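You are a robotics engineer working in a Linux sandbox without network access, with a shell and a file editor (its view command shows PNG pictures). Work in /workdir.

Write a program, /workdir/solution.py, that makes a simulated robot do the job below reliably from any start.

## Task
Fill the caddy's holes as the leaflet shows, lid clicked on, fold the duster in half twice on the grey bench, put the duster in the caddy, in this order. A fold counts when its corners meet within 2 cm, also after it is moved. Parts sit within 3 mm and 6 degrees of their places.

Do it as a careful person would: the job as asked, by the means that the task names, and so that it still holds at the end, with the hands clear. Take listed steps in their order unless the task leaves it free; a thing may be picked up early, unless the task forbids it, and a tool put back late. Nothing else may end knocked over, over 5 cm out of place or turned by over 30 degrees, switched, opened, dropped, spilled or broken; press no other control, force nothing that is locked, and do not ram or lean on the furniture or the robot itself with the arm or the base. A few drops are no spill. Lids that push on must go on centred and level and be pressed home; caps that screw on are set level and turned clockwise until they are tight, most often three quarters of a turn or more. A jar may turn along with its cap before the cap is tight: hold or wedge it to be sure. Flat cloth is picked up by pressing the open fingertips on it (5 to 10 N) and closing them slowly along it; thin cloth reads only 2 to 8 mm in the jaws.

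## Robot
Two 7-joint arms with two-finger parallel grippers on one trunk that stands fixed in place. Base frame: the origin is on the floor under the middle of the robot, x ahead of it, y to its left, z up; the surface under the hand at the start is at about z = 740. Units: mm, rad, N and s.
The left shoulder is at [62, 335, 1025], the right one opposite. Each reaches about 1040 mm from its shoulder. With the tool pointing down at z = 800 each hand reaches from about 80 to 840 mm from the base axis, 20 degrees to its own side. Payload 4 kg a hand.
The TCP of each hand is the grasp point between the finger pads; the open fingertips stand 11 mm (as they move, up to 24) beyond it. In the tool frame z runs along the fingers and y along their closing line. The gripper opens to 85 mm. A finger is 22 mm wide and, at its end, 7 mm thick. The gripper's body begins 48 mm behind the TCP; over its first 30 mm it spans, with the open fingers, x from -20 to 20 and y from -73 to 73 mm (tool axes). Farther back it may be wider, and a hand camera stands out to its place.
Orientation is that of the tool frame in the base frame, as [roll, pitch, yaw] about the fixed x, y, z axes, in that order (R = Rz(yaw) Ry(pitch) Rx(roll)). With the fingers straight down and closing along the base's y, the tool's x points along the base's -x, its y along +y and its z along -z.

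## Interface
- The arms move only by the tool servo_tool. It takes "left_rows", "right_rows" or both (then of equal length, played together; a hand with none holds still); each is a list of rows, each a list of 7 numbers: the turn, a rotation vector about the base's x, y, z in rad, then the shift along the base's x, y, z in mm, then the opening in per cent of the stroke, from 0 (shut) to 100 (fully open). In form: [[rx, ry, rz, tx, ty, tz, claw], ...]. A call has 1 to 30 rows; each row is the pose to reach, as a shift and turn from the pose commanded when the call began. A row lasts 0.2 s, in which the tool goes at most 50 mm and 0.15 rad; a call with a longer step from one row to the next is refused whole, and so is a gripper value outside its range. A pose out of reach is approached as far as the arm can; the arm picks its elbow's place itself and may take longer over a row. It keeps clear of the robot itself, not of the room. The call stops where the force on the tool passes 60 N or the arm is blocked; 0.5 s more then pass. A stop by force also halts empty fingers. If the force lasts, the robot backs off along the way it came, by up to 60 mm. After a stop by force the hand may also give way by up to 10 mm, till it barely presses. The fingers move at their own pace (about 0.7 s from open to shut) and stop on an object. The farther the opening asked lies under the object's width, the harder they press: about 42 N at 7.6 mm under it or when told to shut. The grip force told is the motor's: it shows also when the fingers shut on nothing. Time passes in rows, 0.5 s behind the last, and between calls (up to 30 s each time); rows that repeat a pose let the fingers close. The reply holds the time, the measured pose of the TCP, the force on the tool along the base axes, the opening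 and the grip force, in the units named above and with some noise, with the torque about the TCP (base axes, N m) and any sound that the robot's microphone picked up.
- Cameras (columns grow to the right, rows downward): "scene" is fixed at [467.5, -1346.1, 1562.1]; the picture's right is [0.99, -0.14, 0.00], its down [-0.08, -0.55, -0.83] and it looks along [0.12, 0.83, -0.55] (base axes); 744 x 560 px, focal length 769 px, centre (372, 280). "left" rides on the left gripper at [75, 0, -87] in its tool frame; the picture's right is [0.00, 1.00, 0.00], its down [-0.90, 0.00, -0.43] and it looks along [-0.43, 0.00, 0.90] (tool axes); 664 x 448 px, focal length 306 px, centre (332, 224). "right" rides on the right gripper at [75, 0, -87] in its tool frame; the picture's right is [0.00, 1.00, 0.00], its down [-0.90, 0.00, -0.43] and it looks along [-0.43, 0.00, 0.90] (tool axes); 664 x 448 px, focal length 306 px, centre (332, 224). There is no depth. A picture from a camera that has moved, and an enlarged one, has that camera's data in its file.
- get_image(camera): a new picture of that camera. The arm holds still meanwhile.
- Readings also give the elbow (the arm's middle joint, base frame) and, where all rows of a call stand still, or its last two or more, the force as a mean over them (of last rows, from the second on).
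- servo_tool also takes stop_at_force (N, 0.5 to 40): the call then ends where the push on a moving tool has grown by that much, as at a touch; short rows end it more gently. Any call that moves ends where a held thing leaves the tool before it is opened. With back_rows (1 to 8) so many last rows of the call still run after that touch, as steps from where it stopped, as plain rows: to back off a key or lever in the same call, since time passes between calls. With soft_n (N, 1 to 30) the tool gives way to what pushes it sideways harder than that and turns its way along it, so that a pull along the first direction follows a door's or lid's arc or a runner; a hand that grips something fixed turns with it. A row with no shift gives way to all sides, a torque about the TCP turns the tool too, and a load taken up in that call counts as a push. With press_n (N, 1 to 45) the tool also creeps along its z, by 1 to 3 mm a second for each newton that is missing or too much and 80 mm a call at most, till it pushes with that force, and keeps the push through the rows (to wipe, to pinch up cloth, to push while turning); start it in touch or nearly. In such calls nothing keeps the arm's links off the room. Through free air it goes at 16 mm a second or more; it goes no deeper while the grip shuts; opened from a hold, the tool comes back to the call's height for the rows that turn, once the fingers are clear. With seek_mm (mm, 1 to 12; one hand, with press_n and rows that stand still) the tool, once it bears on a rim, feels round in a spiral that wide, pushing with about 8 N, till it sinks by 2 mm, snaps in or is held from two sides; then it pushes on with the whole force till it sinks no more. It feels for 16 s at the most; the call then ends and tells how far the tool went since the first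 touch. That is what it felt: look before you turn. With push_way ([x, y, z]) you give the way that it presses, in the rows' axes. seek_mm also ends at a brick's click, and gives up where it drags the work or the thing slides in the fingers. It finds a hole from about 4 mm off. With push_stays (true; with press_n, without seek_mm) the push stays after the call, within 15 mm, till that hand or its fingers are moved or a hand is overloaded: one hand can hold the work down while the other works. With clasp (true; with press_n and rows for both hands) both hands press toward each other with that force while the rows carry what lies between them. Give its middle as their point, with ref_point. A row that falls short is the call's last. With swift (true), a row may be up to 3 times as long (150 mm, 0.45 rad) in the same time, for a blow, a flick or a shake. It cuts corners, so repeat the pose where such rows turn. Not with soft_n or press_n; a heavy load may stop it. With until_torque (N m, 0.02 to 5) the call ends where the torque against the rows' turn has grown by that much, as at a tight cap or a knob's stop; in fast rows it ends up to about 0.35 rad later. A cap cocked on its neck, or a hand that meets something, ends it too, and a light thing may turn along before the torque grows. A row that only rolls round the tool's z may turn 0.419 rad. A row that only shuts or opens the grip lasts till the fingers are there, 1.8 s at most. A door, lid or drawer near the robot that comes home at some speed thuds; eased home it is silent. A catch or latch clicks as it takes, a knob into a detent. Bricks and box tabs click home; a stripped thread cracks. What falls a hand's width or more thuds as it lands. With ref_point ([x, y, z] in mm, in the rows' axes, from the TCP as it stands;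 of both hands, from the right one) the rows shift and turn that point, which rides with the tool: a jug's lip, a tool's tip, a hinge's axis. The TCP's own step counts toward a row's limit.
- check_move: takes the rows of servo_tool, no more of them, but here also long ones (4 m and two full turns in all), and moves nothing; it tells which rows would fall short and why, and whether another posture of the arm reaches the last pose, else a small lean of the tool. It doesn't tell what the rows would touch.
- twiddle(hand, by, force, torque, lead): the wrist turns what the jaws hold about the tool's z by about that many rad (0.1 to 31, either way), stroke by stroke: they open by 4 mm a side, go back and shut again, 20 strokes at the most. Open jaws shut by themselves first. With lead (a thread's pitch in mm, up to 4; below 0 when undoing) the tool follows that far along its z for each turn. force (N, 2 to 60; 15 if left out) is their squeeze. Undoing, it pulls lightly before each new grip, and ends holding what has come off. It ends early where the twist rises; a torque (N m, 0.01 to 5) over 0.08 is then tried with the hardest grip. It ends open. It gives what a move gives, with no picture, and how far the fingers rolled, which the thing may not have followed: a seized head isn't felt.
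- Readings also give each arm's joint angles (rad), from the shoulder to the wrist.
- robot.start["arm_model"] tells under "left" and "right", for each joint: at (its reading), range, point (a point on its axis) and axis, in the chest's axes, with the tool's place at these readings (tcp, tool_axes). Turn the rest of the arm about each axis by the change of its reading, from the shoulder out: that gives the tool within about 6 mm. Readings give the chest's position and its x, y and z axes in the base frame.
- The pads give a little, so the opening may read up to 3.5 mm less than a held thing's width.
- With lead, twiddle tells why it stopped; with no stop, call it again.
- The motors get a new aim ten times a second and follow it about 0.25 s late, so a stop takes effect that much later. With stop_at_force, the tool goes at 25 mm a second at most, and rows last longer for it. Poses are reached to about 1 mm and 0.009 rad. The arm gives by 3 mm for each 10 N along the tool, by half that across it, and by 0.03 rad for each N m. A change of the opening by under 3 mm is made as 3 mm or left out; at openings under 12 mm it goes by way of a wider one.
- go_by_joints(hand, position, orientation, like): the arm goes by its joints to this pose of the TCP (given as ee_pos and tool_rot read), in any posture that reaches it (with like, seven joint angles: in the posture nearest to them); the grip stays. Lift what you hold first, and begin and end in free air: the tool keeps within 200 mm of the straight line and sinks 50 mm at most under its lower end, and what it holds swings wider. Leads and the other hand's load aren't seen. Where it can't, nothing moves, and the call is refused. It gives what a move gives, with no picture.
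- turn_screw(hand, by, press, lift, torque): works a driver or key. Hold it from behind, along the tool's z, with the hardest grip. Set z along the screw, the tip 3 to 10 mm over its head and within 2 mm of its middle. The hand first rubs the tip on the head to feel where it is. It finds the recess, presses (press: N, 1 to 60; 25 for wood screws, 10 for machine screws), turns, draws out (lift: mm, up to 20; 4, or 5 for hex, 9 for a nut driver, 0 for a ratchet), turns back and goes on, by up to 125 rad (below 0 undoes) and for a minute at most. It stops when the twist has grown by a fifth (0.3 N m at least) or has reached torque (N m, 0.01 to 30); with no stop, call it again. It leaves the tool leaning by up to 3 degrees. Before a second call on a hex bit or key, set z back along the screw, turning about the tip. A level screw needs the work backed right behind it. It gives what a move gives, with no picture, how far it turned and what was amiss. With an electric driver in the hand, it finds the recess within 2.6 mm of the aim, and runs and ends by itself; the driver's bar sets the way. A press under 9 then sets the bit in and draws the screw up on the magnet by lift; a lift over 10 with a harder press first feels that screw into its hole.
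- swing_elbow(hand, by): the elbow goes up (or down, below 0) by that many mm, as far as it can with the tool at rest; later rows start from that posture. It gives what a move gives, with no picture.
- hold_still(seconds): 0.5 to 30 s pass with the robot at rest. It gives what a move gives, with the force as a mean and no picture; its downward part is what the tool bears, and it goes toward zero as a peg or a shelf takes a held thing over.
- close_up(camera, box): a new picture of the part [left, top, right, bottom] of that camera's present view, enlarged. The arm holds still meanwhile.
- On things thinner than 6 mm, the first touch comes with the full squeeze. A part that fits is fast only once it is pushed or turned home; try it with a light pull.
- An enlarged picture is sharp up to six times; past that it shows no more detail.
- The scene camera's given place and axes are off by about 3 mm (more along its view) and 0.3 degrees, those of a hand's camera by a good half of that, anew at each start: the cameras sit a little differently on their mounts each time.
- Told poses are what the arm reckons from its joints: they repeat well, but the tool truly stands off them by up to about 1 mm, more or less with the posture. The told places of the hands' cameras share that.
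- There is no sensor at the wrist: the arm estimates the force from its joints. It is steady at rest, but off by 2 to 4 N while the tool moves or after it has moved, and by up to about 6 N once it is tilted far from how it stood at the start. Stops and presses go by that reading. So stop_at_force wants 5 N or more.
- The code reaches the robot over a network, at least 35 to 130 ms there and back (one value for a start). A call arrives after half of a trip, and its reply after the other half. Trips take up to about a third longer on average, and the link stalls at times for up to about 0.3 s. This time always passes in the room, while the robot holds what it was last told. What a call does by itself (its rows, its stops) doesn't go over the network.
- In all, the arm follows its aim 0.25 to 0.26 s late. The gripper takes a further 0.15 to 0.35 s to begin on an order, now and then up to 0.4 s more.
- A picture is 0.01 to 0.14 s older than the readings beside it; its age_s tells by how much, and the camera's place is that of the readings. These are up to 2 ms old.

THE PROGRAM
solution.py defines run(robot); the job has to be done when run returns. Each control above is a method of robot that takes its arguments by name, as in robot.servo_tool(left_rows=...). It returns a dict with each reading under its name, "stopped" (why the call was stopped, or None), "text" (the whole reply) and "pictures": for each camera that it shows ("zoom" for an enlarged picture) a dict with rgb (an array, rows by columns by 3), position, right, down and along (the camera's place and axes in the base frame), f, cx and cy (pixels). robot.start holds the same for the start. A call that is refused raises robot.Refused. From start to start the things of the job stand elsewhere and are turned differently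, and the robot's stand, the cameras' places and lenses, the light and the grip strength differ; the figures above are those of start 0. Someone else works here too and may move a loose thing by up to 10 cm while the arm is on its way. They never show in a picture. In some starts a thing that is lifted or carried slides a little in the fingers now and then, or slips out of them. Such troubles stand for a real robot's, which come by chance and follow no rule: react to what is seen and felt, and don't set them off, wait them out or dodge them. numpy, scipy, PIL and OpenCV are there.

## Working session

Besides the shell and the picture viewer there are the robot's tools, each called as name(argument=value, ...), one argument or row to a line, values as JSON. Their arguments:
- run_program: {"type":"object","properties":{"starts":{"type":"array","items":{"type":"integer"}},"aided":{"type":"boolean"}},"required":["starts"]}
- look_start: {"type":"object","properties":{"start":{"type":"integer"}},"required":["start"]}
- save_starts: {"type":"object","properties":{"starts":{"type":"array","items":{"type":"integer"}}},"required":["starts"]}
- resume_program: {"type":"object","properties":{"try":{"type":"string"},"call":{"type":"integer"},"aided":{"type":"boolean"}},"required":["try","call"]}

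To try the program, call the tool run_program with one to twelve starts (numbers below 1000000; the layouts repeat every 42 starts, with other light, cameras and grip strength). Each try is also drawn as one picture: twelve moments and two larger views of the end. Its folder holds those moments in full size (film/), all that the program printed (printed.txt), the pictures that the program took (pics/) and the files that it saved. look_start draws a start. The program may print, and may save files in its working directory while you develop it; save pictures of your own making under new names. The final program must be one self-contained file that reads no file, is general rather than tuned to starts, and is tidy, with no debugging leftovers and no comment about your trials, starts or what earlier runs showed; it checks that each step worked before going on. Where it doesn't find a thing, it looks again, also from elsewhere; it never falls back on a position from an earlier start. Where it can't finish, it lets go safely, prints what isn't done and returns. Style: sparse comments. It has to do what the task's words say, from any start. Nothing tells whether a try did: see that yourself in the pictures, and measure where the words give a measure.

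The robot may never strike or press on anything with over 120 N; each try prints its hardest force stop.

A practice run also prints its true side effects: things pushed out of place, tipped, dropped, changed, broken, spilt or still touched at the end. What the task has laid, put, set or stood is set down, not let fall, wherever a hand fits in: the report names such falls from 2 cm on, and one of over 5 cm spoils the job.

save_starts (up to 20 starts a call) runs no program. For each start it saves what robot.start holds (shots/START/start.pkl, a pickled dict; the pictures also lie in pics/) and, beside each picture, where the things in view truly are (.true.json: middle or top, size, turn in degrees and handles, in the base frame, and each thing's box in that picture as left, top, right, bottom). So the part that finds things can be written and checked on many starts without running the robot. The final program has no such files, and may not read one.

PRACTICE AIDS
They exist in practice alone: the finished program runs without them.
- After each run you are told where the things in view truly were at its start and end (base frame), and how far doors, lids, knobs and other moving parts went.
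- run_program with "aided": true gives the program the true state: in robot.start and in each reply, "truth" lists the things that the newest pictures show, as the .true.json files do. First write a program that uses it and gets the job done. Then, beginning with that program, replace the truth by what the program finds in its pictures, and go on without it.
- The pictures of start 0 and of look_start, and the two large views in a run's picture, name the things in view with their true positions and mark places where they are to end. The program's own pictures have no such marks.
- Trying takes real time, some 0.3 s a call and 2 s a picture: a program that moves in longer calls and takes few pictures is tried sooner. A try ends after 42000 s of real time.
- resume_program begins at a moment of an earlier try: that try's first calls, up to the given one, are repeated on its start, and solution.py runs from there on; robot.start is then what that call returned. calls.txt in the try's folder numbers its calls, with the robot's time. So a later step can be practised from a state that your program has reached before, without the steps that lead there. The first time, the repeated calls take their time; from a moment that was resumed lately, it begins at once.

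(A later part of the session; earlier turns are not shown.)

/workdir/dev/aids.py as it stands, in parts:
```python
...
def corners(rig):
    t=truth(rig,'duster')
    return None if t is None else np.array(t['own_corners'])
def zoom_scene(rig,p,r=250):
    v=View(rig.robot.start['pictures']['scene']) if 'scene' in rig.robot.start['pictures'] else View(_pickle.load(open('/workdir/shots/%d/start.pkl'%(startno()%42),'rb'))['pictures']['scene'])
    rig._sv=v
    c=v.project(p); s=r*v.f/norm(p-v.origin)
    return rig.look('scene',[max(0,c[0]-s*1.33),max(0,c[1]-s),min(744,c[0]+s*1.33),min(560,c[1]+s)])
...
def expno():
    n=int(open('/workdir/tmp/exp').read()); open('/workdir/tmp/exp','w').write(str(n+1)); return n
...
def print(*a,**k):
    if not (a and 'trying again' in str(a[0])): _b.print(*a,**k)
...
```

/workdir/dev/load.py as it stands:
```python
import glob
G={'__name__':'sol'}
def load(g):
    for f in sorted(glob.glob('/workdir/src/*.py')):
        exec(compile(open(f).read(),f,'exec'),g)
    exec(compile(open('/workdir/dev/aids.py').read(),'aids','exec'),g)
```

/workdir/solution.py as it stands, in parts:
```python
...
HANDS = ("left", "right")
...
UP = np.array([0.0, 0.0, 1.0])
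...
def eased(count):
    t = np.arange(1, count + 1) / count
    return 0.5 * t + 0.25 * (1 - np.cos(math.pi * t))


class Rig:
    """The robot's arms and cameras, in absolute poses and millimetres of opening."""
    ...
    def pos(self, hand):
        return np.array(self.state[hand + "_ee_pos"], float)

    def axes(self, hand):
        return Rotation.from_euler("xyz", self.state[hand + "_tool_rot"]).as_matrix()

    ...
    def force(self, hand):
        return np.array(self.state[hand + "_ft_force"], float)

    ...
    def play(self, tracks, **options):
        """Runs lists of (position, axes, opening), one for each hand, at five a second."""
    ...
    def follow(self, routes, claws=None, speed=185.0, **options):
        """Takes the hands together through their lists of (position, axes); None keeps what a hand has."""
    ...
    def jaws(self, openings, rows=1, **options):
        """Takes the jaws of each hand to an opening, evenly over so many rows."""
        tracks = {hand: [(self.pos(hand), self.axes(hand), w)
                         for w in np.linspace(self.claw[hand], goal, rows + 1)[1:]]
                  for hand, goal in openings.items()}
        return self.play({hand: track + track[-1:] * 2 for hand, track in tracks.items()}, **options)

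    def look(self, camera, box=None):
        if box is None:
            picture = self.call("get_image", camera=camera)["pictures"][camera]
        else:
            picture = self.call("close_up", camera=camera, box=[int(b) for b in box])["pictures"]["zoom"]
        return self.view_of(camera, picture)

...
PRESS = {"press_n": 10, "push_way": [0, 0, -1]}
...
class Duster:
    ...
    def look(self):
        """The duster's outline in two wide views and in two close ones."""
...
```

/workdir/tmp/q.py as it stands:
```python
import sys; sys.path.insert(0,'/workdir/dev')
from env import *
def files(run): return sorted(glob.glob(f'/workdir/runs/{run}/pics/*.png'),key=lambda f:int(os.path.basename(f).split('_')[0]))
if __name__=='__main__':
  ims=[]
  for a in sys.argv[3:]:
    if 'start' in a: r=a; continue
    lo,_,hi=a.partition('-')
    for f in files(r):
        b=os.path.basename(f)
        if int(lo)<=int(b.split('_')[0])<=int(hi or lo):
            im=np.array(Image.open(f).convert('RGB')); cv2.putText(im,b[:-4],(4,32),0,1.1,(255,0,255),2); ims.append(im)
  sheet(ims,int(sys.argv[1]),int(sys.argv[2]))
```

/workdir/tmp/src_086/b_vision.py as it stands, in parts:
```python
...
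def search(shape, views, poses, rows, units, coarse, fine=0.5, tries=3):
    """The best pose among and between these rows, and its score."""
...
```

View /workdir/tmp/a.png

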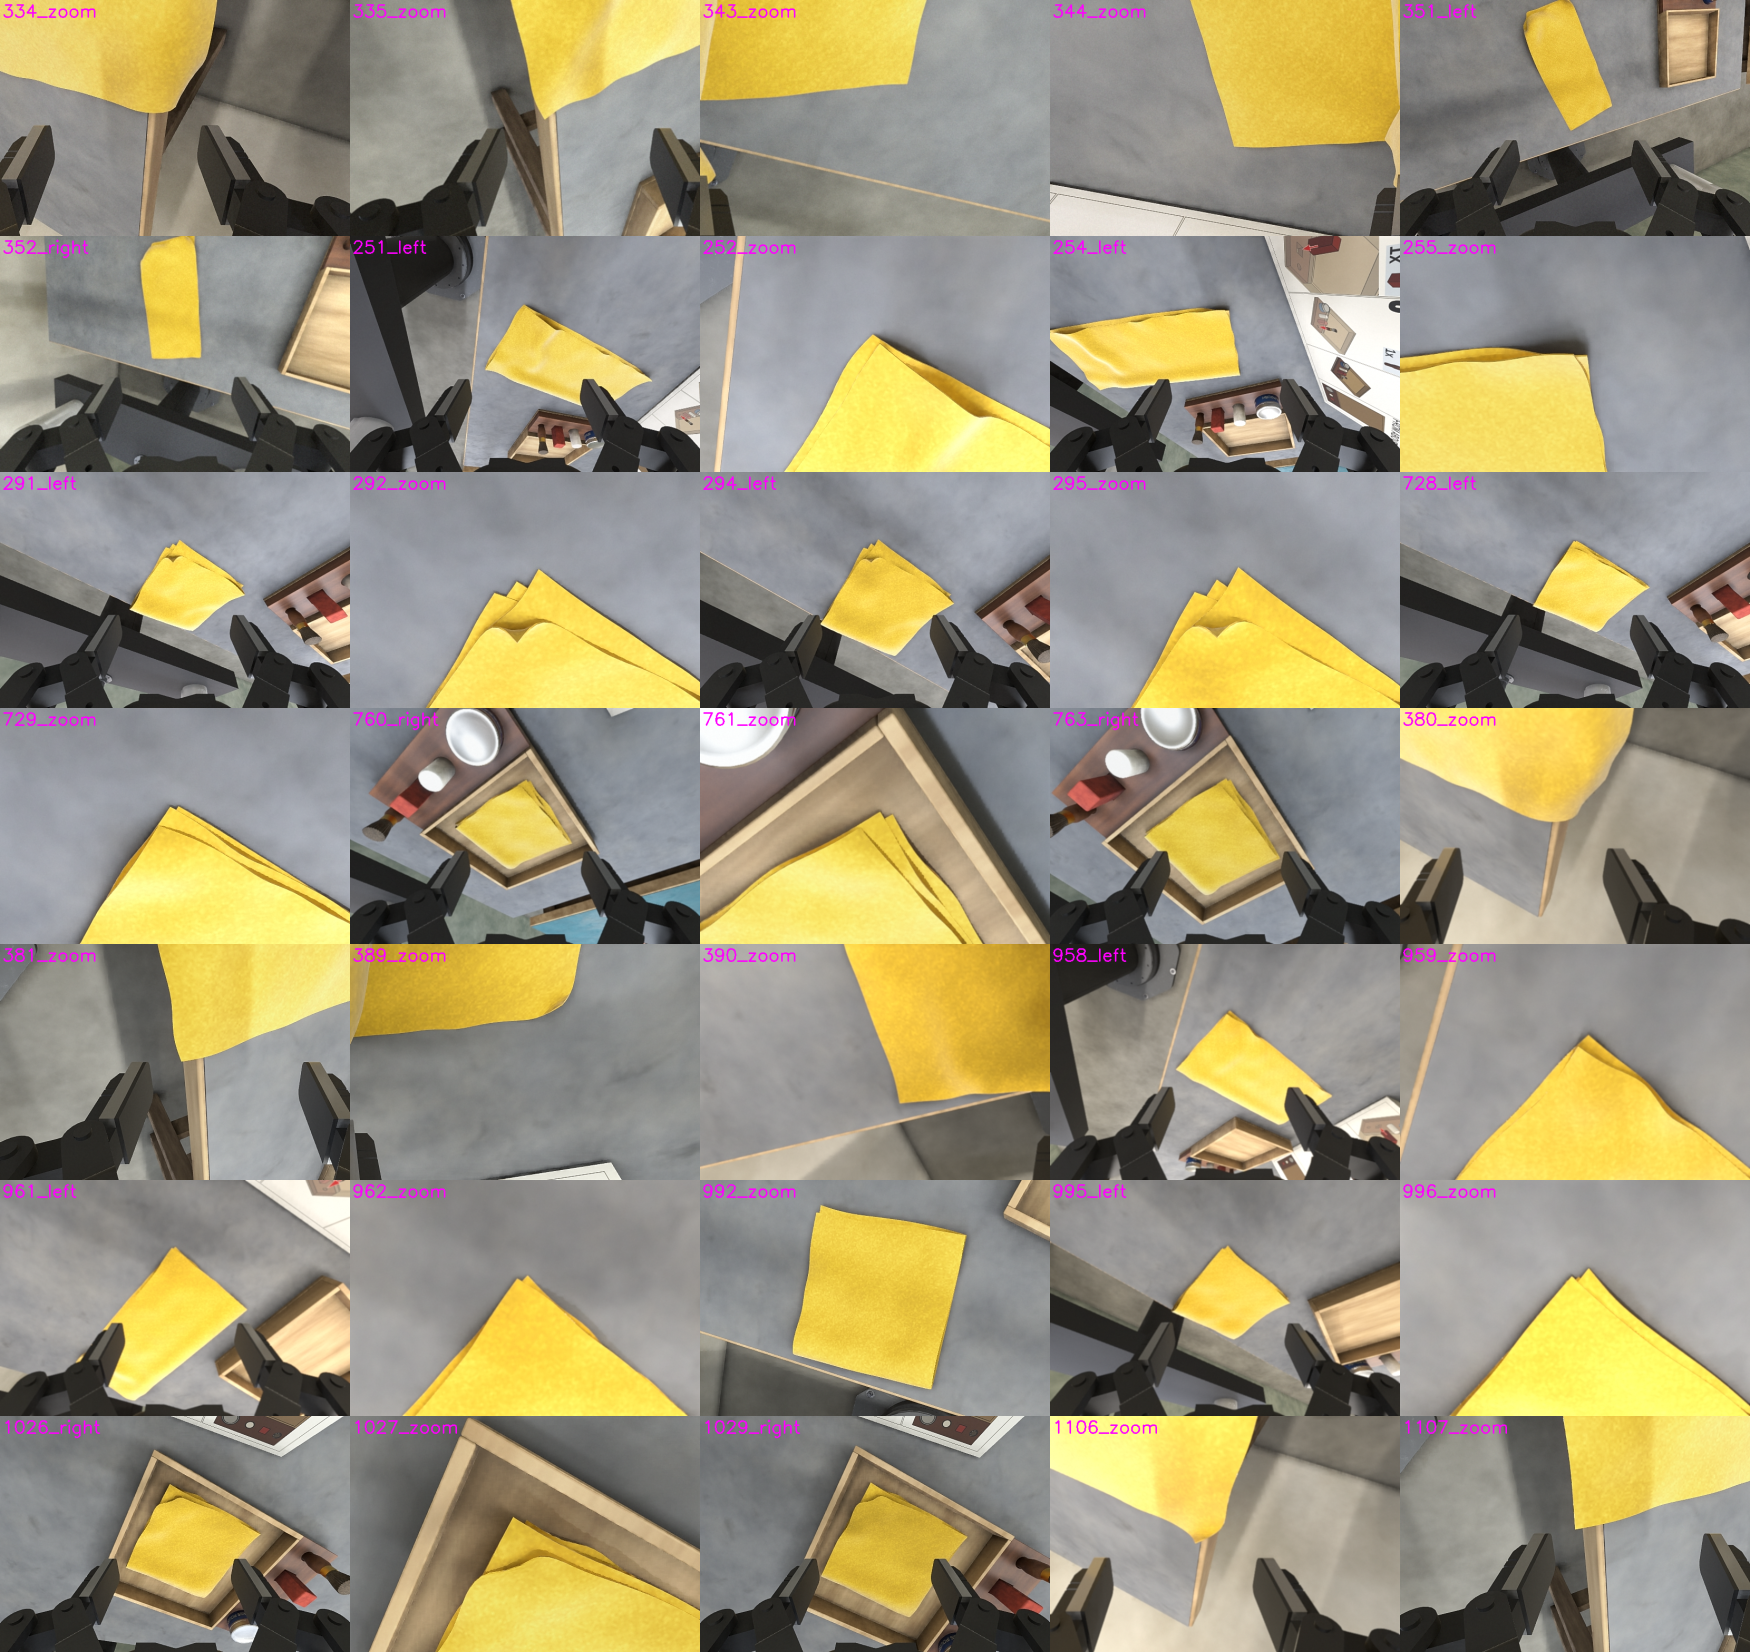

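```bash
cd /workdir
cat dev/aids.py; cat tmp/stub_full.py; cat dev/mock.py; head -c 1500 runs/084_start33/trace.txt
```

```text
import time as _time, pickle as _pickle
np.set_printoptions(precision=1,suppress=True,linewidth=200)
def truth(rig,name):
    for t in rig.state.get('truth') or []:
        if t['name']==name: return t
def corners(rig):
    t=truth(rig,'duster')
    return None if t is None else np.array(t['own_corners'])
def zoom_scene(rig,p,r=250):
    v=View(rig.robot.start['pictures']['scene']) if 'scene' in rig.robot.start['pictures'] else View(_pickle.load(open('/workdir/shots/%d/start.pkl'%(startno()%42),'rb'))['pictures']['scene'])
    rig._sv=v
    c=v.project(p); s=r*v.f/norm(p-v.origin)
    return rig.look('scene',[max(0,c[0]-s*1.33),max(0,c[1]-s),min(744,c[0]+s*1.33),min(560,c[1]+s)])
def show(rig,tag):
    t=truth(rig,'duster')
    print(tag,'t=%.0f'%rig.state['clock'],'real %.0f'%(_time.time()-_T0),'w',rig.width('left'),rig.width('right'),None if t is None else (np.array(t['own_corners']).astype(int).tolist(),t['lies_open'],{k:v for k,v in t.items() if k not in('name','centre','corners','own_corners','lies_open','box')}),rig.state['stopped'] or '')
_T0=_time.time()
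_RIG=[None]
def note(*a):
    r=_RIG[0]
    s=' '.join(('%.2f'%x if isinstance(x,float) else np.array2string(x,precision=2 if abs(x).max()<20 else 1) if isinstance(x,np.ndarray) and x.size else str(x)) for x in a).replace('\n','')
    if r is None: print(s); return
    with open('notes.txt','a') as f: f.write('[%d t%.0f] %s\n'%(getattr(r,'_n',0),r.state.get('clock',0),s))
_STD=('clock','left_','right_','chest','left joints','right joints','taken')
_call0=Rig.call
def _call(self,name,**a):
    _RIG[0]=self; self._n=getattr(self,'_n',0)+1; t0=_time.time()
    try: r=_call0(self,name,**a)
    except Exception as e:
        note('REFUSED',name,str(e.__cause__)[:300]); raise
    extra=' | '.join(l for l in r['text'].split('\n') if not l.startswith(_STD) and 'times; it has' not in l and not (l.startswith('hardest press') and l==getattr(self,'_hp',None)))
    for l in r['text'].split('\n'):
        if l.startswith('hardest press'): self._hp=l
    hs=[h for h in HANDS if h+'_rows' in a or a.get('hand')==h]
    with open('trace.txt','a') as f:
        f.write('%d t%.1f (%.0fs) %s %s '%(self._n,self.state['clock'],_time.time()-_T0,name,{k:(len(v) if k.endswith('_rows') and isinstance(v,list) else v) for k,v in a.items()}))
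        for h in hs:
            hd,ln=split_axes(self.axes(h)); f.write('%s %s hd%.0f lean%s w%.1f F%s J%s '%(h[0],self.pos(h),math.degrees(hd),np.round(np.degrees(ln)),self.width(h),self.force(h),np.array(self.state[h+'_joint angles'])))
        t=truth(self,'duster')
        if t and hs: f.write(' C%s'%np.array(t['own_corners']).astype(int).tolist())
        f.write(' '+extra+'\n')
    if extra and 'changed by as much as was asked' not in extra and not (extra.startswith('stops so far') and '|' not in extra): note('  >>',extra[:260])
    if 'camera' in a:
        c=a['camera']
        with open('views.pkl','ab') as f: _pickle.dump((self._n,c,(self.pos(c),self.axes(c),self.width(c),self.mount[c]) if c in HANDS else None,self.cast.get(c),{k:v for k,v in self.state.items() if k not in('pictures','text','arm_model')}),f)
    return r
Rig.call=_call
def checkpoint(place,tag,extra=None):
    r=place.rig
    _pickle.dump(dict(n=r._n,extra=extra,sig=np.r_[r.pos('left'),r.pos('right'),r.state['clock']],lens={h:__import__('types').SimpleNamespace(size=v.size,f=v.f,centre=v.centre) for h,v in r.lens.items()},claw=r.claw,mount=r.mount,cast=r.cast,place={k:v for k,v in place.__dict__.items() if k!='rig'}),open('cp_%s.pkl'%tag,'wb'))
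    note('CHECKPOINT',tag)
TN={'can':'blue polish can','lid':'can lid','stick':'white lime stick','bar':'red rouge bar','brush':'dabbing brush'}
def true_hold(rig,hand,name,origin,axes):
    t=truth(rig,TN[name])
    if not t: return ''
    d=np.array(t['centre'])-origin-SIZES[name][1]/2*axes[:,2]
    return 'TRUE(tool) %s tilt %s pitch %.1f'%(rig.axes(hand).T@d,t['tilt'],rig.axes(hand)[2,0])
def restore(robot):
    import glob
    for f in sorted(glob.glob('/workdir/runs/*/cp_*.pkl'))[::-1]:
        d=_pickle.load(open(f,'rb'))
        if 'sig' in d and abs(np.array(d['sig'])-np.r_[robot.start['left_ee_pos'],robot.start['right_ee_pos'],robot.start['clock']]).max()<2.5:
            r=Rig(robot); r.claw,r.mount,r.cast,r.lens,r._n=d['claw'],d['mount'],d['cast'],d['lens'],d['n']
            p=Workplace(r); p.__dict__.update(d['place']); p.extra=d.get('extra'); _RIG[0]=r; note('restored',f); return p
def cnote(c,tag):
    t=truth(c.rig,'duster'); k=np.array(t['own_corners'])
    note(tag,k.astype(int).tolist(),'sides',[int(norm(k[i]-k[i-1])) for i in range(4)],'open',t['lies_open'],'top',t['top_z'],'w',c.rig.width('left'),c.rig.width('right'))
def startno():
    import os,re
    return int(re.search(r'start(\d+)',os.getcwd()).group(1))

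def tipinfo(rig,t):
    k=corners(rig); d=np.linalg.norm(k[:,:2]-t[:2],axis=1); j=int(d.argmin())
    return (j,int(d[j]))
def expno():
    n=int(open('/workdir/tmp/exp').read()); open('/workdir/tmp/exp','w').write(str(n+1)); return n
def true_gap(rig,folds):
    k=corners(rig); D=np.linalg.norm(k[:,None]-k,axis=2)
    return float(D.max() if folds==2 else min(max(D[0,1],D[2,3]),max(D[0,3],D[1,2])))
class Enough(Exception): pass
def dev_neat(d,outline,frame,size):
    rig=d.rig; d.count=getattr(d,'count',0)+1; tray=d.place.ground(frame)!=BENCH_Z
    checkpoint(d.place,'f%d_%d'%(d.folds+tray,d.count),{k:v for k,v in d.__dict__.items() if k in('middle','folds','open_way')})
    g=true_gap(rig,d.folds) if d.folds else 0
    note('NEAT',d.folds+tray,size,float(outline.area/size.prod()),True,'gap',g)
    print('%d:%s'%(d.folds+tray,'%d'%g if d.folds else '%.2f'%(outline.area/CLOTH**2)),end=' ')
    if d.folds+tray<3 and (_time.time()-_T0>DEV_LIMIT+600*(d.folds>0 and g<20) ): raise Enough()
def dev_gap(d,corner,z,est):
    note('SEEN',d.folds,corner,z,est,true_gap(d.rig,d.folds)); print('(%.0f)'%est,end=' ')
def dev_filled(place):
    print('filled',end=' | '); checkpoint(place,'filled')
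DEV_LIMIT=3000
import builtins as _b
def print(*a,**k):
    if not (a and 'trying again' in str(a[0])): _b.print(*a,**k)
def dev_held(h):
    for hd in HANDS:
        if h.rig.claw[hd]<3: h.rig.peer(hd,h.tip(hd),50)
    cnote(h,'HELD %s %s'%(h.tip('left'),h.tip('right')))
def dev_trouble(d,t):
    note('TROUBLE',t); d.troubles=getattr(d,'troubles',[])+[str(t)]
    if len(d.troubles)>7 and len(set(d.troubles[-8:]))==1: raise Enough()
def tz(rig,name):
    t=truth(rig,TN[name]); return t and (t['centre'][2],t.get('tilt'))
import os; os.environ['OPENBLAS_NUM_THREADS']='1'
import sys; sys.path.insert(0,'/workdir/dev')
import load; load.load(globals())
_run=run
def run(robot):
    try:
        if robot.start['clock']<1: return _run(robot)
        place=restore(robot)
        d=Duster(place); d.__dict__.update(place.extra or {})
        d.put_away()
    except Enough: pass
import os; os.environ['OPENBLAS_NUM_THREADS']='1'
import sys; sys.path.insert(0,'/workdir/dev')
import env
from env import *
LOG=[]
def _note(*a): LOG.append(' '.join('%.2f'%x if isinstance(x,float) else str(x) for x in a))
env.note=_note; env.cnote=env.zoom_scene=env.tipinfo=lambda *a:None
Rig.call=env._call0
class Mock:
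    class Refused(Exception): pass
    def __init__(s):
        s.j={h:plain_posture(h,*PARK[h]) for h in HANDS}; s.w={h:85. for h in HANDS}; s.t=0; s.start=s.state(); s.worst=0; s.gap=999
    def state(s):
        d={'stopped':None,'clock':s.t,'text':''}
        for h in HANDS:
            _,_,p,R=chain(h,s.j[h]); d.update({h+'_ee_pos':p,h+'_tool_rot':Rotation.from_matrix(R).as_euler('xyz'),h+'_width':s.w[h],h+'_ft_force':[0,0,0],h+'_joint angles':s.j[h]})
        u=unit(d['right_ee_pos']-d['left_ee_pos']); d['left_ft_force']=3*u; d['right_ft_force']=-3*u
        return d
    def servo_tool(s,**a):
        for h in HANDS:
            if h+'_rows' in a:
                _,_,p,R=chain(h,s.j[h]); rows=np.array(a[h+'_rows']); n=len(rows)
                assert np.linalg.norm(np.diff(np.r_[np.zeros((1,3)),rows[:,3:6]],axis=0),axis=1).max()<=50
                js=rehearse(h,s.j[h],[(p+r[3:6],turn(r[:3])@R) for r in rows]); s.j[h]=js[-1]; s.w[h]=max(2,rows[-1,6]*.85); w,k=max((joint_strain(np.r_[j[:5],max(abs(j[5]),.3),j[6]]),k) for k,j in enumerate(js)); s.worst=max(s.worst,w)
                mast=min(np.linalg.norm(forearm_balls(h,j)[:,:2],axis=1).min() for j in js); sing=min(abs(j[5]) for j in js)
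                if w>1.35 or mast<93 or sing<0.12:
                    import traceback; st=[f'{f.name}:{f.lineno}' for f in traceback.extract_stack() if 'g_brink' in f.filename or 'h_duster' in f.filename][-2:]
                    LOG.append(f'HARD {h[0]} {w:.1f} m{mast:.0f} s{sing:.2f} {k}/{n} {js[k]} '+' '.join(st))
        s.t+=.5+.2*n
        return s.state()
    def swing_elbow(s,hand,by): s.j[hand]=plain_posture(hand,*chain(hand,s.j[hand])[2:]); return s.state()
    def go_by_joints(s,hand,like,**k): s.j[hand]=np.array(like); return s.state()
def outline_of(poly):
    o=Outline.__new__(Outline); P=np.array(list(poly)+[poly[0]],float)[:,:2]
    if cv2.contourArea(P.astype(np.float32),True)<0: P=P[::-1]
    run=np.r_[0,np.cumsum(np.linalg.norm(np.diff(P,axis=0),axis=1))]
    o.points=np.stack([np.interp(np.arange(0,run[-1],2),run,a) for a in P.T],1)
    m=cv2.moments(o.points.astype(np.float32)); o.area=m['m00']; o.middle=np.array([m['m10'],m['m01']])/o.area; o.whole=True
    def tip(i):
        (_,b,_),(_,a,_)=o.arm(i,-4,-44),o.arm(i,4,44); ang=(bearing(b)-bearing(a))%(2*math.pi)
        return Tip(o.points[i],bearing(-a-b),ang,1+2*abs(ang-math.pi/2),i)
    o.tip=tip
    return o
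def rect(f,a,b): return out_of(f,[(a,b),(-a,b),(-a,-b),(a,-b)])
def setup(s):
    p=layout(s); p.rig=Rig(Mock()); p.heap=np.array(p.box)[:,:2]; d=Duster(p); p.heap=np.zeros((0,2)); LOG.clear(); p.seek_caddy=p.picture=lambda *a:None; p.find_caddy=lambda v:True; return p,d
1 t6.6 (5s) servo_tool {'left_rows': 30, 'right_rows': 30} l [ 529.7  330.2 1074.6] hd-0 lean[ 9. -0.] w85.2 F[-1.3 -0.7 -1.5] J[ 0.   0.3  0.   1.5 -0.   1.3  0. ] r [ 529.6 -330.7 1074.9] hd-0 lean[ 8. -0.] w85.2 F[-0.2  0.7  0. ] J[-0.3  0.3 -0.4  1.4  0.1  1.3 -0.1]  C[[776, 290, 741], [751, 196, 741], [661, 64, 741], [723, 159, 767]] 
2 t6.6 (6s) get_image {'camera': 'left'}  
3 t6.6 (6s) get_image {'camera': 'right'}  
4 t6.6 (7s) get_image {'camera': 'scene'}  
5 t6.6 (18s) close_up {'camera': 'left', 'box': [147, 182, 515, 430]}  
6 t6.6 (19s) close_up {'camera': 'right', 'box': [147, 182, 515, 430]}  
7 t10.2 (20s) servo_tool {'left_rows': 2} l [ 590.2  347.3 1060.1] hd2 lean[11.  0.] w85.2 F[-2.5  1.2 -1.6] J[-0.   0.4  0.   1.3 -0.   1.2  0. ]  C[[776, 290, 741], [751, 196, 741], [661, 64, 741], [723, 159, 767]] 
8 t10.2 (21s) get_image {'camera': 'left'}  
9 t13.2 (23s) servo_tool {'right_rows': 8} r [ 590.1  -72.5 1060.9] hd0 lean[11.  0.] w85.2 F[-2.1  1.2  0.3] J[ 0.3  0.6 -0.4  1.1  0.4  1.4 -0.7]  C[[776, 290, 741], [751, 196, 741], [661, 64, 741], [723, 159, 767]] 
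10 t13.2 (24s) get_image {'camera': 'right'}  
11 t22.0 (54s) servo_tool {'left_rows': 8} l [384.2 510.8 950. ] hd0 lean[0. 0.] w85.2 F[ 0.1  0.1 -0.1] J[-0.4  0.3  0.1  1.9 -0.   1.   0.6]  C[[776, 290, 741], [751, 196, 741], [661, 64, 741], [723, 159, 767]] 
12 t25.9 (57s) servo_tool {'right_rows': 13} r [725.   14.  835.2] hd60 lean[12. 20.] w74.5 F[-0.4  1.1 -0.8] J[ 0.1  1.1 -0.7  0.9  0.5  0
```

```bash
cd /workdir; sed -n '/^class Rig/,$p' src/a_motion.py; sed -n '/^class View/,/^class Shape/p' src/b_vision.py
```

```text
class Rig:
    """The robot's arms and cameras, in absolute poses and millimetres of opening."""

    def __init__(self, robot):
        self.robot = robot
        self.state = dict(robot.start)
        self.claw = {hand: STROKE for hand in HANDS}
        self.mount = {hand: np.zeros(3) for hand in HANDS}
        self.cast = {}
        self.lens = {}
        self.sounds = ""

    def call(self, name, **arguments):
        try:
            reply = getattr(self.robot, name)(**arguments)
        except self.robot.Refused as refusal:
            raise Failed(f"the robot refused {name}") from refusal
        self.state.update(reply)
        self.sounds += str(reply.get("heard", ""))
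        return reply

    def pos(self, hand):
        return np.array(self.state[hand + "_ee_pos"], float)

    def axes(self, hand):
        return Rotation.from_euler("xyz", self.state[hand + "_tool_rot"]).as_matrix()

    def width(self, hand):
        return self.state[hand + "_width"]

    def force(self, hand):
        return np.array(self.state[hand + "_ft_force"], float)

    def joints(self, hand):
        return np.array(self.state[hand + "_joint angles"], float)

    def roll(self, hand):
        return wrist_roll(hand, self.pos(hand), self.axes(hand), self.joints(hand))

    def play(self, tracks, **options):
        """Runs lists of (position, axes, opening), one for each hand, at five a second."""
        count = len(next(iter(tracks.values())))
        origin = {hand: (self.pos(hand), self.axes(hand)) for hand in tracks}
        for first in range(0, count, 30):
            rows = {}
            for hand, track in tracks.items():
                pos, axes = origin[hand]
                part = track[first:first + 30]
                rows[hand + "_rows"] = [
                    [*map(float, Rotation.from_matrix(r @ axes.T).as_rotvec()), *map(float, p - pos),
                     float(np.clip(100 * w / STROKE, 0, 100))] for p, r, w in part]
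                origin[hand] = part[-1][:2]
                self.claw[hand] = part[-1][2]
            reply = self.call("servo_tool", **rows, **options)
            if reply["stopped"]:
                break
        return reply

    def leg(self, hand, start, goal, roll):
        """The straight way between two poses that keeps the wrist in range, and its length in rows."""
        heading, lean = split_axes(start[1])
        goal_heading, goal_lean = split_axes(goal[1])
        swing = wrap(bearing(wrist_of(hand, *goal)) - bearing(wrist_of(hand, *start)))
        rough = wrist_roll(hand, *goal) - roll + swing
        spin = wrap(goal_heading - heading)
        if abs(spin) > 0.15 and self.joints(hand)[5] > -0.3:
            spin = rough + wrap(spin - rough)

        def pose(t):
            return start[0] + t * (goal[0] - start[0]), leaning(heading + t * spin, lean + t * (goal_lean - lean))
        return pose, norm(goal[0] - start[0]), abs(spin) + norm(goal_lean - lean)

    def legs(self, hand, goals):
        start, roll = (self.pos(hand), self.axes(hand)), self.roll(hand)
        for pos, axes in goals:
            goal = start[0] if pos is None else np.asarray(pos, float), start[1] if axes is None else axes
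            yield self.leg(hand, start, goal, roll)
            start, roll = goal, wrist_roll(hand, *goal) if axes is not None else roll

    def poses_along(self, hand, goals):
        return [pose(t) for pose, length, angle in self.legs(hand, goals)
                for t in np.linspace(0, 1, 2 + int(length / 20 + angle / 0.2))]

    def follow(self, routes, claws=None, speed=185.0, **options):
        """Takes the hands together through their lists of (position, axes); None keeps what a hand has."""
        tracks = {hand: [] for hand in routes}
        claws = {**self.claw, **{hand: w for hand, w in (claws or {}).items() if w is not None}}
        for legs in zip(*(self.legs(hand, goals) for hand, goals in routes.items())):
            count = max(math.ceil(max(length / (0.2 * speed), angle / 0.112, 1)) for _, length, angle in legs)
            for hand, (pose, _, _) in zip(routes, legs):
                tracks[hand] += [(*pose(t), claws[hand]) for t in eased(count)]
        return self.play(tracks, **options)

    def reach(self, routes, claws=None, speed=185.0):
        """Like follow, where the hands have to arrive."""
        self.follow(routes, claws, speed)
        if not all(self.is_at(hand, *poses[-1], 12) for hand, poses in routes.items()):
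            raise Failed("the hands did not reach their places")

    def move(self, hand, pos=None, axes=None, claw=None, **options):
        return self.follow({hand: [(pos, axes)]}, {hand: claw}, **options)

    def shift(self, hand, by, **options):
        return self.move(hand, self.pos(hand) + by, **options)

    def jaws(self, openings, rows=1, **options):
        """Takes the jaws of each hand to an opening, evenly over so many rows."""
        tracks = {hand: [(self.pos(hand), self.axes(hand), w)
                         for w in np.linspace(self.claw[hand], goal, rows + 1)[1:]]
                  for hand, goal in openings.items()}
        return self.play({hand: track + track[-1:] * 2 for hand, track in tracks.items()}, **options)

    def look(self, camera, box=None):
        if box is None:
            picture = self.call("get_image", camera=camera)["pictures"][camera]
        else:
            picture = self.call("close_up", camera=camera, box=[int(b) for b in box])["pictures"]["zoom"]
        return self.view_of(camera, picture)

    def peer(self, hand, point, radius):
        """An enlarged picture from a hand of what lies round a point."""
        local = CAMERA_AXES.T @ (self.axes(hand).T @ (point - self.pos(hand)) - CAMERA_AT)
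        lens = self.lens[hand]
        half = np.minimum(lens.size / lens.size[1] * max(radius * lens.f / local[2], 40), lens.size / 2)
        middle = np.clip(lens.f * local[:2] / local[2] + lens.centre, half, lens.size - half)
        return self.look(hand, [*(middle - half), *(middle + half)])

    def unwind(self, hand, pos, axes, posture=None):
        """Goes to a pose by the joints, into a posture or else with the elbow up."""
        posture = plain_posture(hand, pos, axes) if posture is None else posture
        self.call("go_by_joints", hand=hand, position=[float(p) for p in pos], like=posture.tolist(),
                  orientation=[float(a) for a in Rotation.from_matrix(axes).as_euler("xyz")])

    def is_at(self, hand, pos, axes, within=6.0):
        return norm(self.pos(hand) - pos) < within and Rotation.from_matrix(self.axes(hand) @ axes.T).magnitude() < 0.05

    def view_of(self, camera, picture):
        view = View(picture, self.cast.get(camera))
        if camera in HANDS:
            view.ride(self.pos(camera), self.axes(camera), self.width(camera), self.mount[camera])
            self.lens.setdefault(camera, view)
        return view
class View:
    """A picture with its camera. Its tones are log red/green, blue/green and brightness against the bench."""

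    def __init__(self, picture, cast=None):
        self.rgb = np.ascontiguousarray(picture["rgb"], np.uint8)
        self.origin = np.array(picture["position"], float)
        self.frame = np.array([picture["right"], picture["down"], picture["along"]], float).T
        self.f = float(picture["f"])
        self.centre = np.array([picture["cx"], picture["cy"]], float) - 0.5
        self.size = np.array(self.rgb.shape[1::-1])
        self.open = np.ones(self.rgb.shape[:2], np.float32)
        self.log = np.log(self.rgb.astype(np.float32) + 8)
        self.tensors = {}
        self.balance(cast)

    def balance(self, cast, bench=None):
        red, green, blue = cv2.split(cv2.GaussianBlur(self.log, (0, 0), 0.8))
        tones = np.dstack([red - green, blue - green, green])
        low, high = bench or ((400, -600), (800, 500))
        pixels = np.dstack(np.meshgrid(np.arange(0, self.size[0], 6), np.arange(0, self.size[1], 6)))
        ground = self.on_level(pixels, BENCH_Z)[..., :2]
        some = tones[::6, ::6]
        grey = np.all(np.abs(some[..., :2] - (0 if cast is None else cast)) < (0.14 if cast is None else 0.06), -1)
        grey &= some[..., 2] > 4.2
        chosen = grey & np.all((ground > low) & (ground < high), -1)
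        if chosen.sum() < 100:
            chosen = grey if grey.sum() >= 100 else np.ones_like(grey)
        usual = np.median(some[chosen], 0)
        self.cast = usual[:2] if cast is None else cast
        self.tones = tones - np.float32([*self.cast, usual[2]])

    def ride(self, pos, axes, width, offset):
        """Corrects the place of a hand's camera and blanks out its own fingers."""
        self.origin = self.origin + axes @ offset
        half, tip = width / 2, fingertip(width)
        boxes = [((-12, 12), (half - 1, half + 10), (tip - 40, tip + 1)),
                 ((-12, 12), (half, half + 16), (tip - 45, tip - 6)),
                 ((-19, 19), (half + 2, half + 36), (tip - 62, tip - 37)),
                 ((-20, 20), (0, 75), (-70, -47))]
        for box, side in itertools.product(boxes, (1, -1)):
            self.blank(pos + (lattice(*box) * [1, side, 1]) @ axes.T)

    def blank(self, points):
        """Leaves out the part of the picture that a convex thing with these points covers."""
        pixels = np.clip(self.project(points), -5000, 5000).astype(np.int32)
        self.open = cv2.fillConvexPoly(self.open.copy(), cv2.convexHull(pixels), 0.0)

    def without(self, things, heap=()):
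        """This view with these things left out, and the yellow that reaches these places on the bench."""
        view = copy.copy(self)
        if len(heap):
            labels = cv2.connectedComponents(cv2.dilate(self.yellow().astype(np.uint8), np.ones((3, 3))))[1]
            pixels = self.project(np.c_[heap, np.full(len(heap), BENCH_Z + 14)])
            columns, rows = pixels[np.all((pixels > 0) & (pixels < self.size - 1), 1)].astype(int).T
            view.open = self.open * ~(np.isin(labels, labels[rows, columns]) & (labels > 0))
        for points in things:
            if np.all((points - self.origin) @ self.frame[:, 2] > 5):
                view.blank(points)
        return view

    def yellow(self):
        """Where the picture shows the duster."""
        red, blue, light = cv2.split(self.tones)
        sure = (blue < -0.6) & (red < 0.4) & (light > -0.9) & (self.open > 0)
        likely = (blue < -0.33 - 0.3 * np.maximum(red - 0.1, 0)) & (red < 0.42)
        count, labels = cv2.connectedComponents(likely.astype(np.uint8), connectivity=4)
        votes = np.bincount(labels[sure], minlength=count)
        return likely & (votes > max(30, 0.03 * votes.max()))[labels]

    def project(self, points):
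        local = (np.asarray(points) - self.origin) @ self.frame
        return self.f * local[..., :2] / np.maximum(local[..., 2:], 1e-3) + self.centre

    def rays(self, pixels):
        flat = (np.asarray(pixels, float) - self.centre) / self.f
        return np.concatenate([flat, np.ones_like(flat[..., :1])], -1) @ self.frame.T

    def on_level(self, pixels, z):
        rays = self.rays(pixels)
        return self.origin + rays * (z - self.origin[2]) / np.minimum(rays[..., 2:], -1e-3)

    def scale(self, point):
        """Pixels to a millimetre at this point."""
        return self.f / max((np.asarray(point) - self.origin) @ self.frame[:, 2], 30.0)

    def shows(self, points):
        return sample(self.open, self.project(points)) > 0.9

    def tensor(self, blur):
        step = max(0, round(2 * math.log2(max(blur, 0.1) / 0.8)))
        if step not in self.tensors:
            blur = 0.8 * 2 ** (step / 2)
            fine = max(0.7, blur / 2)
            smooth = cv2.GaussianBlur(self.log, (0, 0), fine)
            gx, gy = (cv2.Sobel(smooth, cv2.CV_32F, i, 1 - i, scale=0.125) for i in (1, 0))
            products = np.dstack([(a * b).mean(2) for a, b in ((gx, gx), (gx, gy), (gy, gy))])
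            self.tensors[step] = cv2.GaussianBlur(products, (0, 0), blur) * 9 * math.hypot(fine, 0.8) * blur
        return self.tensors[step]


def sample(image, pixels):
    flat = np.clip(np.reshape(pixels, (-1, 2)), -9, 9999).astype(np.float32)
    padded = np.resize(flat, (-(-len(flat) // 500), 500, 2))
    values = cv2.remap(image, padded, None, cv2.INTER_LINEAR).reshape(-1, *image.shape[2:])
    return values[:len(flat)].reshape(np.shape(pixels)[:-1] + image.shape[2:])


TONES = {
    "red": ((0.55, -0.35, -1.5), (1.0, 0.05, 0.0)),
    "white": ((-0.04, -0.07, 0.3), (0.05, 0.04, 1.5)),
    "pale": ((-0.03, -0.14, 0.0), (0.06, 0.03, 1.5)),
    "cream": ((-0.02, -0.25, 0.25), (0.1, -0.04, 1.5)),
    "blue": ((-1.2, 0.15, -1.5), (-0.1, 0.9, 0.1)),
    "bristle": ((0.05, -0.24, -1.4), (0.16, -0.07, 0.0)),
    "brass": ((0.1, -0.9, -1.2), (0.3, -0.4, 0.4)),
    "handle": ((0.19, -0.4, -1.5), (0.5, -0.1, -0.1)),
    "steel": ((-0.03, -0.13, -0.4), (0.06, 0.04, 1.5)),
    "tray": ((0.08, -0.33, -0.3), (0.19, -0.19, 0.7)),
    "block": ((0.14, -0.26, -0.7), (0.42, -0.03, 0.1)),
    "bench": ((-0.04, -0.03, -0.5), (0.02, 0.08, 0.25)),
}


def likeness(tones, low, high):
    outside = np.maximum(np.maximum(low - tones, tones - high), 0) / np.float32([0.04, 0.04, 0.15])
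    return np.exp(-0.5 * (outside ** 2).sum(-1))


class Shape:
```

```bash
cd /workdir; cat > tmp/x1.py <<'EOF'
import re,glob,numpy as np
def P(l):
    o={}
    for m in re.finditer(r' ([lr]) \[([^\]]*)\] hd\S+ lean\[[^\]]*\] w(\S+) F\[([^\]]*)\]',l): o[m[1]]=(np.array(m[2].split(),float),np.array(m[4].split(),float))
    return o
for d in sorted(glob.glob('runs/084_start*')):
    L=open(d+'/trace.txt').read().split('\n'); out=d[-2:]
    for i,l in enumerate(L):
        if "'press_n': 5" in l and "'press_n': 5" in L[i+1] and 'left_rows' in l and 'right_rows' in l:
            a,b,c,e=P(L[i-1]),P(l),P(L[i+1]),P(L[i+2])
            out+=' ||'+' | '.join('%s air%.1f F%.1f/%.1f dz%.1f/%.1f Fx%.1f'%(h,a[h][1][2],b[h][1][2],c[h][1][2],b[h][0][2]-a[h][0][2],c[h][0][2]-a[h][0][2],c[h][1][0]) for h in 'lr')
    print(out)
EOF
python3 tmp/x1.py
```

```text
25 ||l air1.0 F0.0/3.9 dz-3.4/-5.1 Fx1.4 | r air-1.3 F5.8/4.9 dz-3.3/-5.1 Fx2.0 ||l air0.4 F6.2/6.0 dz-3.1/-3.4 Fx0.7 | r air-0.9 F5.7/4.8 dz-3.3/-4.9 Fx0.0
26 ||l air0.3 F7.8/6.8 dz-2.9/-4.4 Fx1.2 | r air1.1 F3.5/4.7 dz-2.4/-4.1 Fx1.3 ||l air-0.9 F6.9/4.9 dz-2.9/-4.6 Fx2.4 | r air0.7 F4.7/4.7 dz-3.4/-4.6 Fx0.1
31
32 ||l air0.5 F4.8/3.2 dz-3.3/-4.1 Fx0.6 | r air0.0 F4.1/4.0 dz-2.9/-4.2 Fx2.2 ||l air-0.2 F7.4/5.2 dz-3.4/-3.3 Fx1.4 | r air1.5 F-0.1/4.6 dz-2.1/-4.5 Fx-1.1
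33 ||l air-3.0 F6.7/5.8 dz-2.8/-4.6 Fx0.0 | r air0.6 F3.1/4.1 dz-3.2/-4.7 Fx1.6 ||l air-1.4 F5.8/7.3 dz-1.5/-3.3 Fx-0.6 | r air1.3 F2.1/3.9 dz-2.7/-4.4 Fx1.3
34 ||l air0.3 F4.4/6.0 dz-3.6/-5.4 Fx2.2 | r air0.5 F0.8/6.9 dz-3.7/-4.9 Fx0.3 ||l air-0.7 F4.0/5.5 dz-2.4/-4.5 Fx1.4 | r air1.1 F2.1/4.1 dz-3.2/-4.6 Fx1.6
35 ||l air-1.1 F5.4/3.8 dz-3.7/-5.4 Fx0.4 | r air0.1 F5.6/4.1 dz-3.9/-5.2 Fx-0.8 ||l air-2.0 F7.9/5.2 dz-2.5/-4.0 Fx-0.3 | r air2.4 F2.3/4.7 dz-2.3/-5.0 Fx0.6
37 ||l air0.4 F5.3/5.1 dz-3.3/-5.3 Fx3.0 | r air-1.0 F7.1/4.7 dz-3.3/-4.9 Fx-0.5 ||l air0.6 F3.9/5.7 dz-3.0/-3.4 Fx0.8 | r air-0.7 F5.5/6.4 dz-3.2/-4.7 Fx0.7
38 ||l air1.1 F1.3/5.0 dz-3.4/-5.2 Fx3.1 | r air-0.2 F6.6/6.1 dz-3.6/-5.1 Fx5.5 ||l air0.9 F2.7/3.5 dz-2.5/-2.6 Fx0.9 | r air-1.8 F8.2/2.9 dz-3.7/-4.9 Fx1.6
43 ||l air-0.2 F3.1/5.1 dz-4.0/-4.9 Fx-0.2 | r air-1.3 F6.0/4.2 dz-3.1/-4.6 Fx3.0 ||l air-2.4 F6.5/4.6 dz-3.6/-4.0 Fx1.1 | r air-1.5 F7.9/5.6 dz-2.9/-3.3 Fx-0.2 ||l air-1.4 F7.6/5.9 dz-3.6/-5.0 Fx0.8 | r air-1.1 F6.8/4.7 dz-3.3/-4.8 Fx1.7
45 ||l air1.6 F1.8/7.4 dz-2.0/-4.3 Fx2.0 | r air0.4 F5.4/4.4 dz-2.8/-4.5 Fx0.7 ||l air0.6 F0.8/5.8 dz-4.0/-4.5 Fx1.9 | r air0.2 F1.2/4.2 dz-4.1/-4.3 Fx1.6 ||l air1.9 F1.8/4.6 dz-2.3/-3.9 Fx-0.3 | r air1.0 F1.1/6.6 dz-3.1/-4.2 Fx1.9
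60 ||l air0.1 F2.7/4.7 dz-3.4/-4.5 Fx3.3 | r air-0.9 F6.6/5.2 dz-3.3/-4.7 Fx2.2 ||l air-0.9 F6.8/6.3 dz-3.8/-4.9 Fx0.5 | r air-0.2 F6.0/4.6 dz-4.0/-5.0 Fx2.6
```

```bash
cd /workdir; sed -n 380,400p runs/086_start105/calls.txt | tr '\n' ';'; cat tmp/head.py; cat tmp/head.py - > solution.py <<'EOF'
def run(robot):
    rig=Rig(robot); rig.claw={h:4 for h in HANDS}; e=expno()
    def say(t): print(t,[(rig.pos(h),rig.force(h)) for h in HANDS],corners(rig).astype(int).tolist())
    for h in HANDS: rig.look(h)
    say('air')
    P={**PRESS,'press_n':[5,10,14][e]}
    rig.jaws(dict.fromkeys(HANDS,4),**P); say('pressed')
    k=corners(rig); dx=315-16-np.sort(k[:,0])[:2].mean()
    def drag(dx):
        rig.play({h:[(rig.pos(h)+[t*dx,0,0],rig.axes(h),4) for t in [*eased(3+int(abs(dx)/9)),1]] for h in HANDS},**P); say('drag %d'%dx)
        zoom_scene(rig,np.array([330,50,740.]),170)
    drag(dx); drag(-24); drag(24)
    rig.follow({h:[(rig.pos(h)+40*UP,None)] for h in HANDS},dict.fromkeys(HANDS,70))
    for h in HANDS: rig.look(h)
    say('end')
EOF
echo 0 > tmp/exp
```

```text
380 614.5 s servo_tool;381 616.9 s go_by_joints;382 619.7 s go_by_joints;383 621.5 s servo_tool;384 622.7 s servo_tool;385 624.0 s servo_tool;386 625.2 s servo_tool;387 627.3 s servo_tool;388 628.4 s servo_tool;389 629.9 s servo_tool;390 629.9 s close_up;391 630.0 s close_up;392 631.9 s servo_tool;393 633.2 s servo_tool;394 634.4 s servo_tool;395 635.5 s servo_tool;396 637.2 s servo_tool;397 638.3 s servo_tool;398 639.8 s servo_tool;399 639.8 s close_up;400 639.9 s close_up;import os; os.environ['OPENBLAS_NUM_THREADS']='1'
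import sys; sys.path.insert(0,'/workdir/dev')
import load; load.load(globals())
def run(robot):
    place=restore(robot); d=Duster(place); d.__dict__.update(place.extra); h,rig,b=d.hands,d.rig,d.brink
    rig._sv=View(__import__('pickle').load(open('/workdir/shots/%d/start.pkl'%(startno()%42),'rb'))['pictures']['scene'])
    def P(tag): print(tag,rig.width('left'),rig.width('right'),str(corners(rig).astype(int).tolist()).replace(' ',''))
    def Z(p,r=110): zoom_scene(rig,p,r)
    def rel(hand): k=(corners(rig)-h.tip(hand))@rig.axes(hand); return str(k[np.linalg.norm(k,axis=1)<70].round().astype(int).tolist()).replace(' ','')
    e=expno()
```

resume_program(
  try="086_start105",
  call=385,
  aided=true,
)

```text
start 105: the program ran to its end; ended at 634 s after 12 calls; force stops 0; side effects: none; picture: runs/087_start105/film.png
truly, at the start (base frame, mm): wooden caddy middle [560.0, -427.0, 757.0], turned -147.0 degrees; blue polish can middle [440.0, 120.0, 761.0], turned -165.0 degrees; white lime stick middle [455.0, -145.0, 768.0], turned 70.0 degrees; red rouge bar middle [416.0, -15.0, 771.0], turned 55.0 degrees; dabbing brush middle [384.0, -122.0, 781.0], turned -94.0 degrees; can lid middle [436.0, 245.0, 745.0], turned -158.0 degrees; duster middle [651.0, 142.0, 760.0], its own corners [[682.0, 243.0, 741.0], [663.0, 145.0, 741.0], [612.0, 3.0, 741.0], [648.0, 116.0, 756.0]], 19% lying open; grey bench top [675.0, -180.0, 740.0], turned -90.0 degrees; caddy top [583.0, -462.0, 746.0], turned -147.0 degrees; leaflet middle [883.0, -241.0, 873.0], turned -98.0 degrees
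truly, at the end (base frame, mm): wooden caddy middle [560.0, -427.0, 757.0], turned -147.0 degrees; blue polish can middle [560.0, -293.0, 767.0], turned 139.0 degrees; white lime stick middle [505.0, -328.0, 774.0], turned 74.0 degrees; red rouge bar middle [463.0, -356.0, 777.0], turned 33.0 degrees; dabbing brush middle [423.0, -383.0, 787.0], turned -91.0 degrees; can lid middle [560.0, -293.0, 786.0], turned 175.0 degrees; duster middle [398.0, 2.0, 731.0], its own corners [[316.0, 169.0, 688.0], [488.0, 148.0, 745.0], [463.0, -165.0, 741.0], [313.0, -139.0, 658.0]], 68% lying open; grey bench top [675.0, -180.0, 740.0], turned -90.0 degrees; caddy top [583.0, -462.0, 746.0], turned -147.0 degrees
air [(array([382.6, 146.6, 770.9]), array([ 0.4, -0.4,  0.3])), (array([ 356.9, -124.3,  770.8]), array([ 0.3, -0.4,  2.2]))] [[355, 171, 741], [549, 145, 746], [518, -168, 741], [324, -143, 741]]
pressed [(array([383.1, 146.7, 766.8]), array([-0.6, -0.3,  2.7])), (array([ 356.6, -123.8,  768.4]), array([ 0.8, -0.8,  3.7]))] [[355, 171, 741], [549, 145, 746], [518, -168, 741], [324, -143, 741]]
drag -40 [(array([344.1, 146.4, 766.2]), array([ 1.9, -1. ,  4.7])), (array([ 316.1, -123.5,  767.6]), array([ 1.4, -1.8,  1.3]))] [[333, 170, 741], [512, 143, 745], [479, -170, 741], [308, -122, 676]]
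drag -24 [(array([319.5, 146. , 766.4]), array([ 1.4, -0.5,  3.1])), (array([ 292.8, -123.8,  764.6]), array([ 1.6, -2.6,  3.3]))] [[315, 172, 691], [488, 148, 745], [463, -166, 741], [306, -140, 657]]
drag 24 [(array([342.2, 146.7, 766.7]), array([-4.6, -0.5,  3.9])), (array([ 316.6, -123.8,  767.8]), array([-1.3, -2.3, 11.9]))] [[308, 177, 707], [488, 148, 745], [463, -166, 741], [321, -136, 663]]
end [(array([342.4, 146.4, 805.6]), array([-1.7, -1.1, -1. ])), (array([ 315.4, -123.6,  804.4]), array([ 0.2, -0.7,  1.2]))] [[316, 169, 688], [488, 148, 745], [463, -165, 741], [313, -139, 658]]
```

```bash
cd /workdir; cat > tmp/x2.py <<'EOF'
import re,glob,numpy as np,collections
C=collections.Counter()
for d in sorted(glob.glob('runs/0[2-8]*_start*/notes.txt')):
    L=open(d).read().split('\n')
    for i,l in enumerate(L):
        m=re.search(r'pinched \[([^\]]*)\]',l)
        if not m: continue
        try: w=[float(x) for x in m[1].replace(',',' ').split()]
        except: continue
        res='ok'
        for k in L[i+1:i+14]:
            if 'LOOK' in k or 'pinched' in k: break
            if 'TROUBLE' in k: res=k.split('TROUBLE')[1][:30]; break
        C[(int(np.digitize(max(w),[3.2,4.5,6,9,12,18])) if min(w)>.5 else -1,res)]+=1
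for k in sorted(C): print(k,C[k])
EOF
python3 tmp/x2.py; grep -h -B3 'jammed' runs/08*/notes.txt | grep -E 'shut|pinched|PASS' | cut -c1-120 | head -40; cat dev/passes.py
```

```text
(-1, ' the duster is not in the jaws') 5
(-1, 'ok') 1
(0, ' the duster is not in the jaws') 3
(0, " the duster's lower end does n") 3
(0, 'ok') 93
(1, ' the arms have no room to carr') 1
(1, ' the duster is not in the jaws') 1
(1, " the duster's lower end does n") 1
(1, 'ok') 60
(2, ' the duster is not in the jaws') 2
(2, 'ok') 107
(3, ' the duster is not in the jaws') 9
(3, " the duster's lower end does n") 1
(3, 'ok') 231
(4, ' the duster is not in the jaws') 1
(4, 'ok') 23
(5, ' the duster is not in the jaws') 5
(5, " the duster's lower end does n") 1
(5, ' the jaws jammed on the duster') 16
(5, 'ok') 24
(6, ' the duster is not in the jaws') 2
[148 t252] PASS rl 14.71 0 [(3, 14), (0, 24)] | [593.   50.8   0.5] [537.  20.   0.]
[154 t268] pinched [13.6, 9.3] [13.3, 3.5] [-0.0, 0.0]
[259 t522] PASS lr 6.68 0 [(3, 47), (2, 54)] | [518.7  29.1  -0.1] [692.6   0.    0. ]
[265 t546] pinched [4.9, 14.0] [2.0, 12.4] [-0.0, -0.0]
[272 t555] PASS lr 9.00 0 [(0, 42), (2, 68)] | [613.6  15.9  -1. ] [692.6   0.    0. ]
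[278 t572] pinched [12.4, 6.5] [12.1, 3.2] [0.2, 0.0]
import sys,re,glob
for f in sorted(glob.glob('/workdir/runs/%s_start*/notes.txt'%sys.argv[1])):
    if len(sys.argv)>2 and f.split('start')[1].split('/')[0] not in sys.argv[2:]: continue
    o=''; on=False
    for l in open(f):
        if 'NEAT' in l:
            on=True; m=re.search(r'\[(\d+) .*NEAT (\d) \[(.*)\] ([\d.]+) (\w+) gap ([\d.]+)',l); a,b=map(float,m[3].split())
            o+=' | %s'%('%.2f'%(a*b*float(m[4])/312**2) if m[2]=='0' else '%s:GAP%d'%(m[2],float(m[6])))
        elif not on: continue
        elif 'PASS' in l:
            m=re.search(r'PASS (\w+) ([\d.]+) 0 (\[.*?\]) ',l); o+=' c%d'%float(m[2])+''.join('(%d,%d)'%t for t in eval(m[3]))
        elif '] span' in l: o+=' s%d'%float(l.split()[-1])
        elif 'TROUBLE' in l: o+=' !'+l.split('TROUBLE')[1][5:25].strip()
    print(f.split('/')[-2],o)
```

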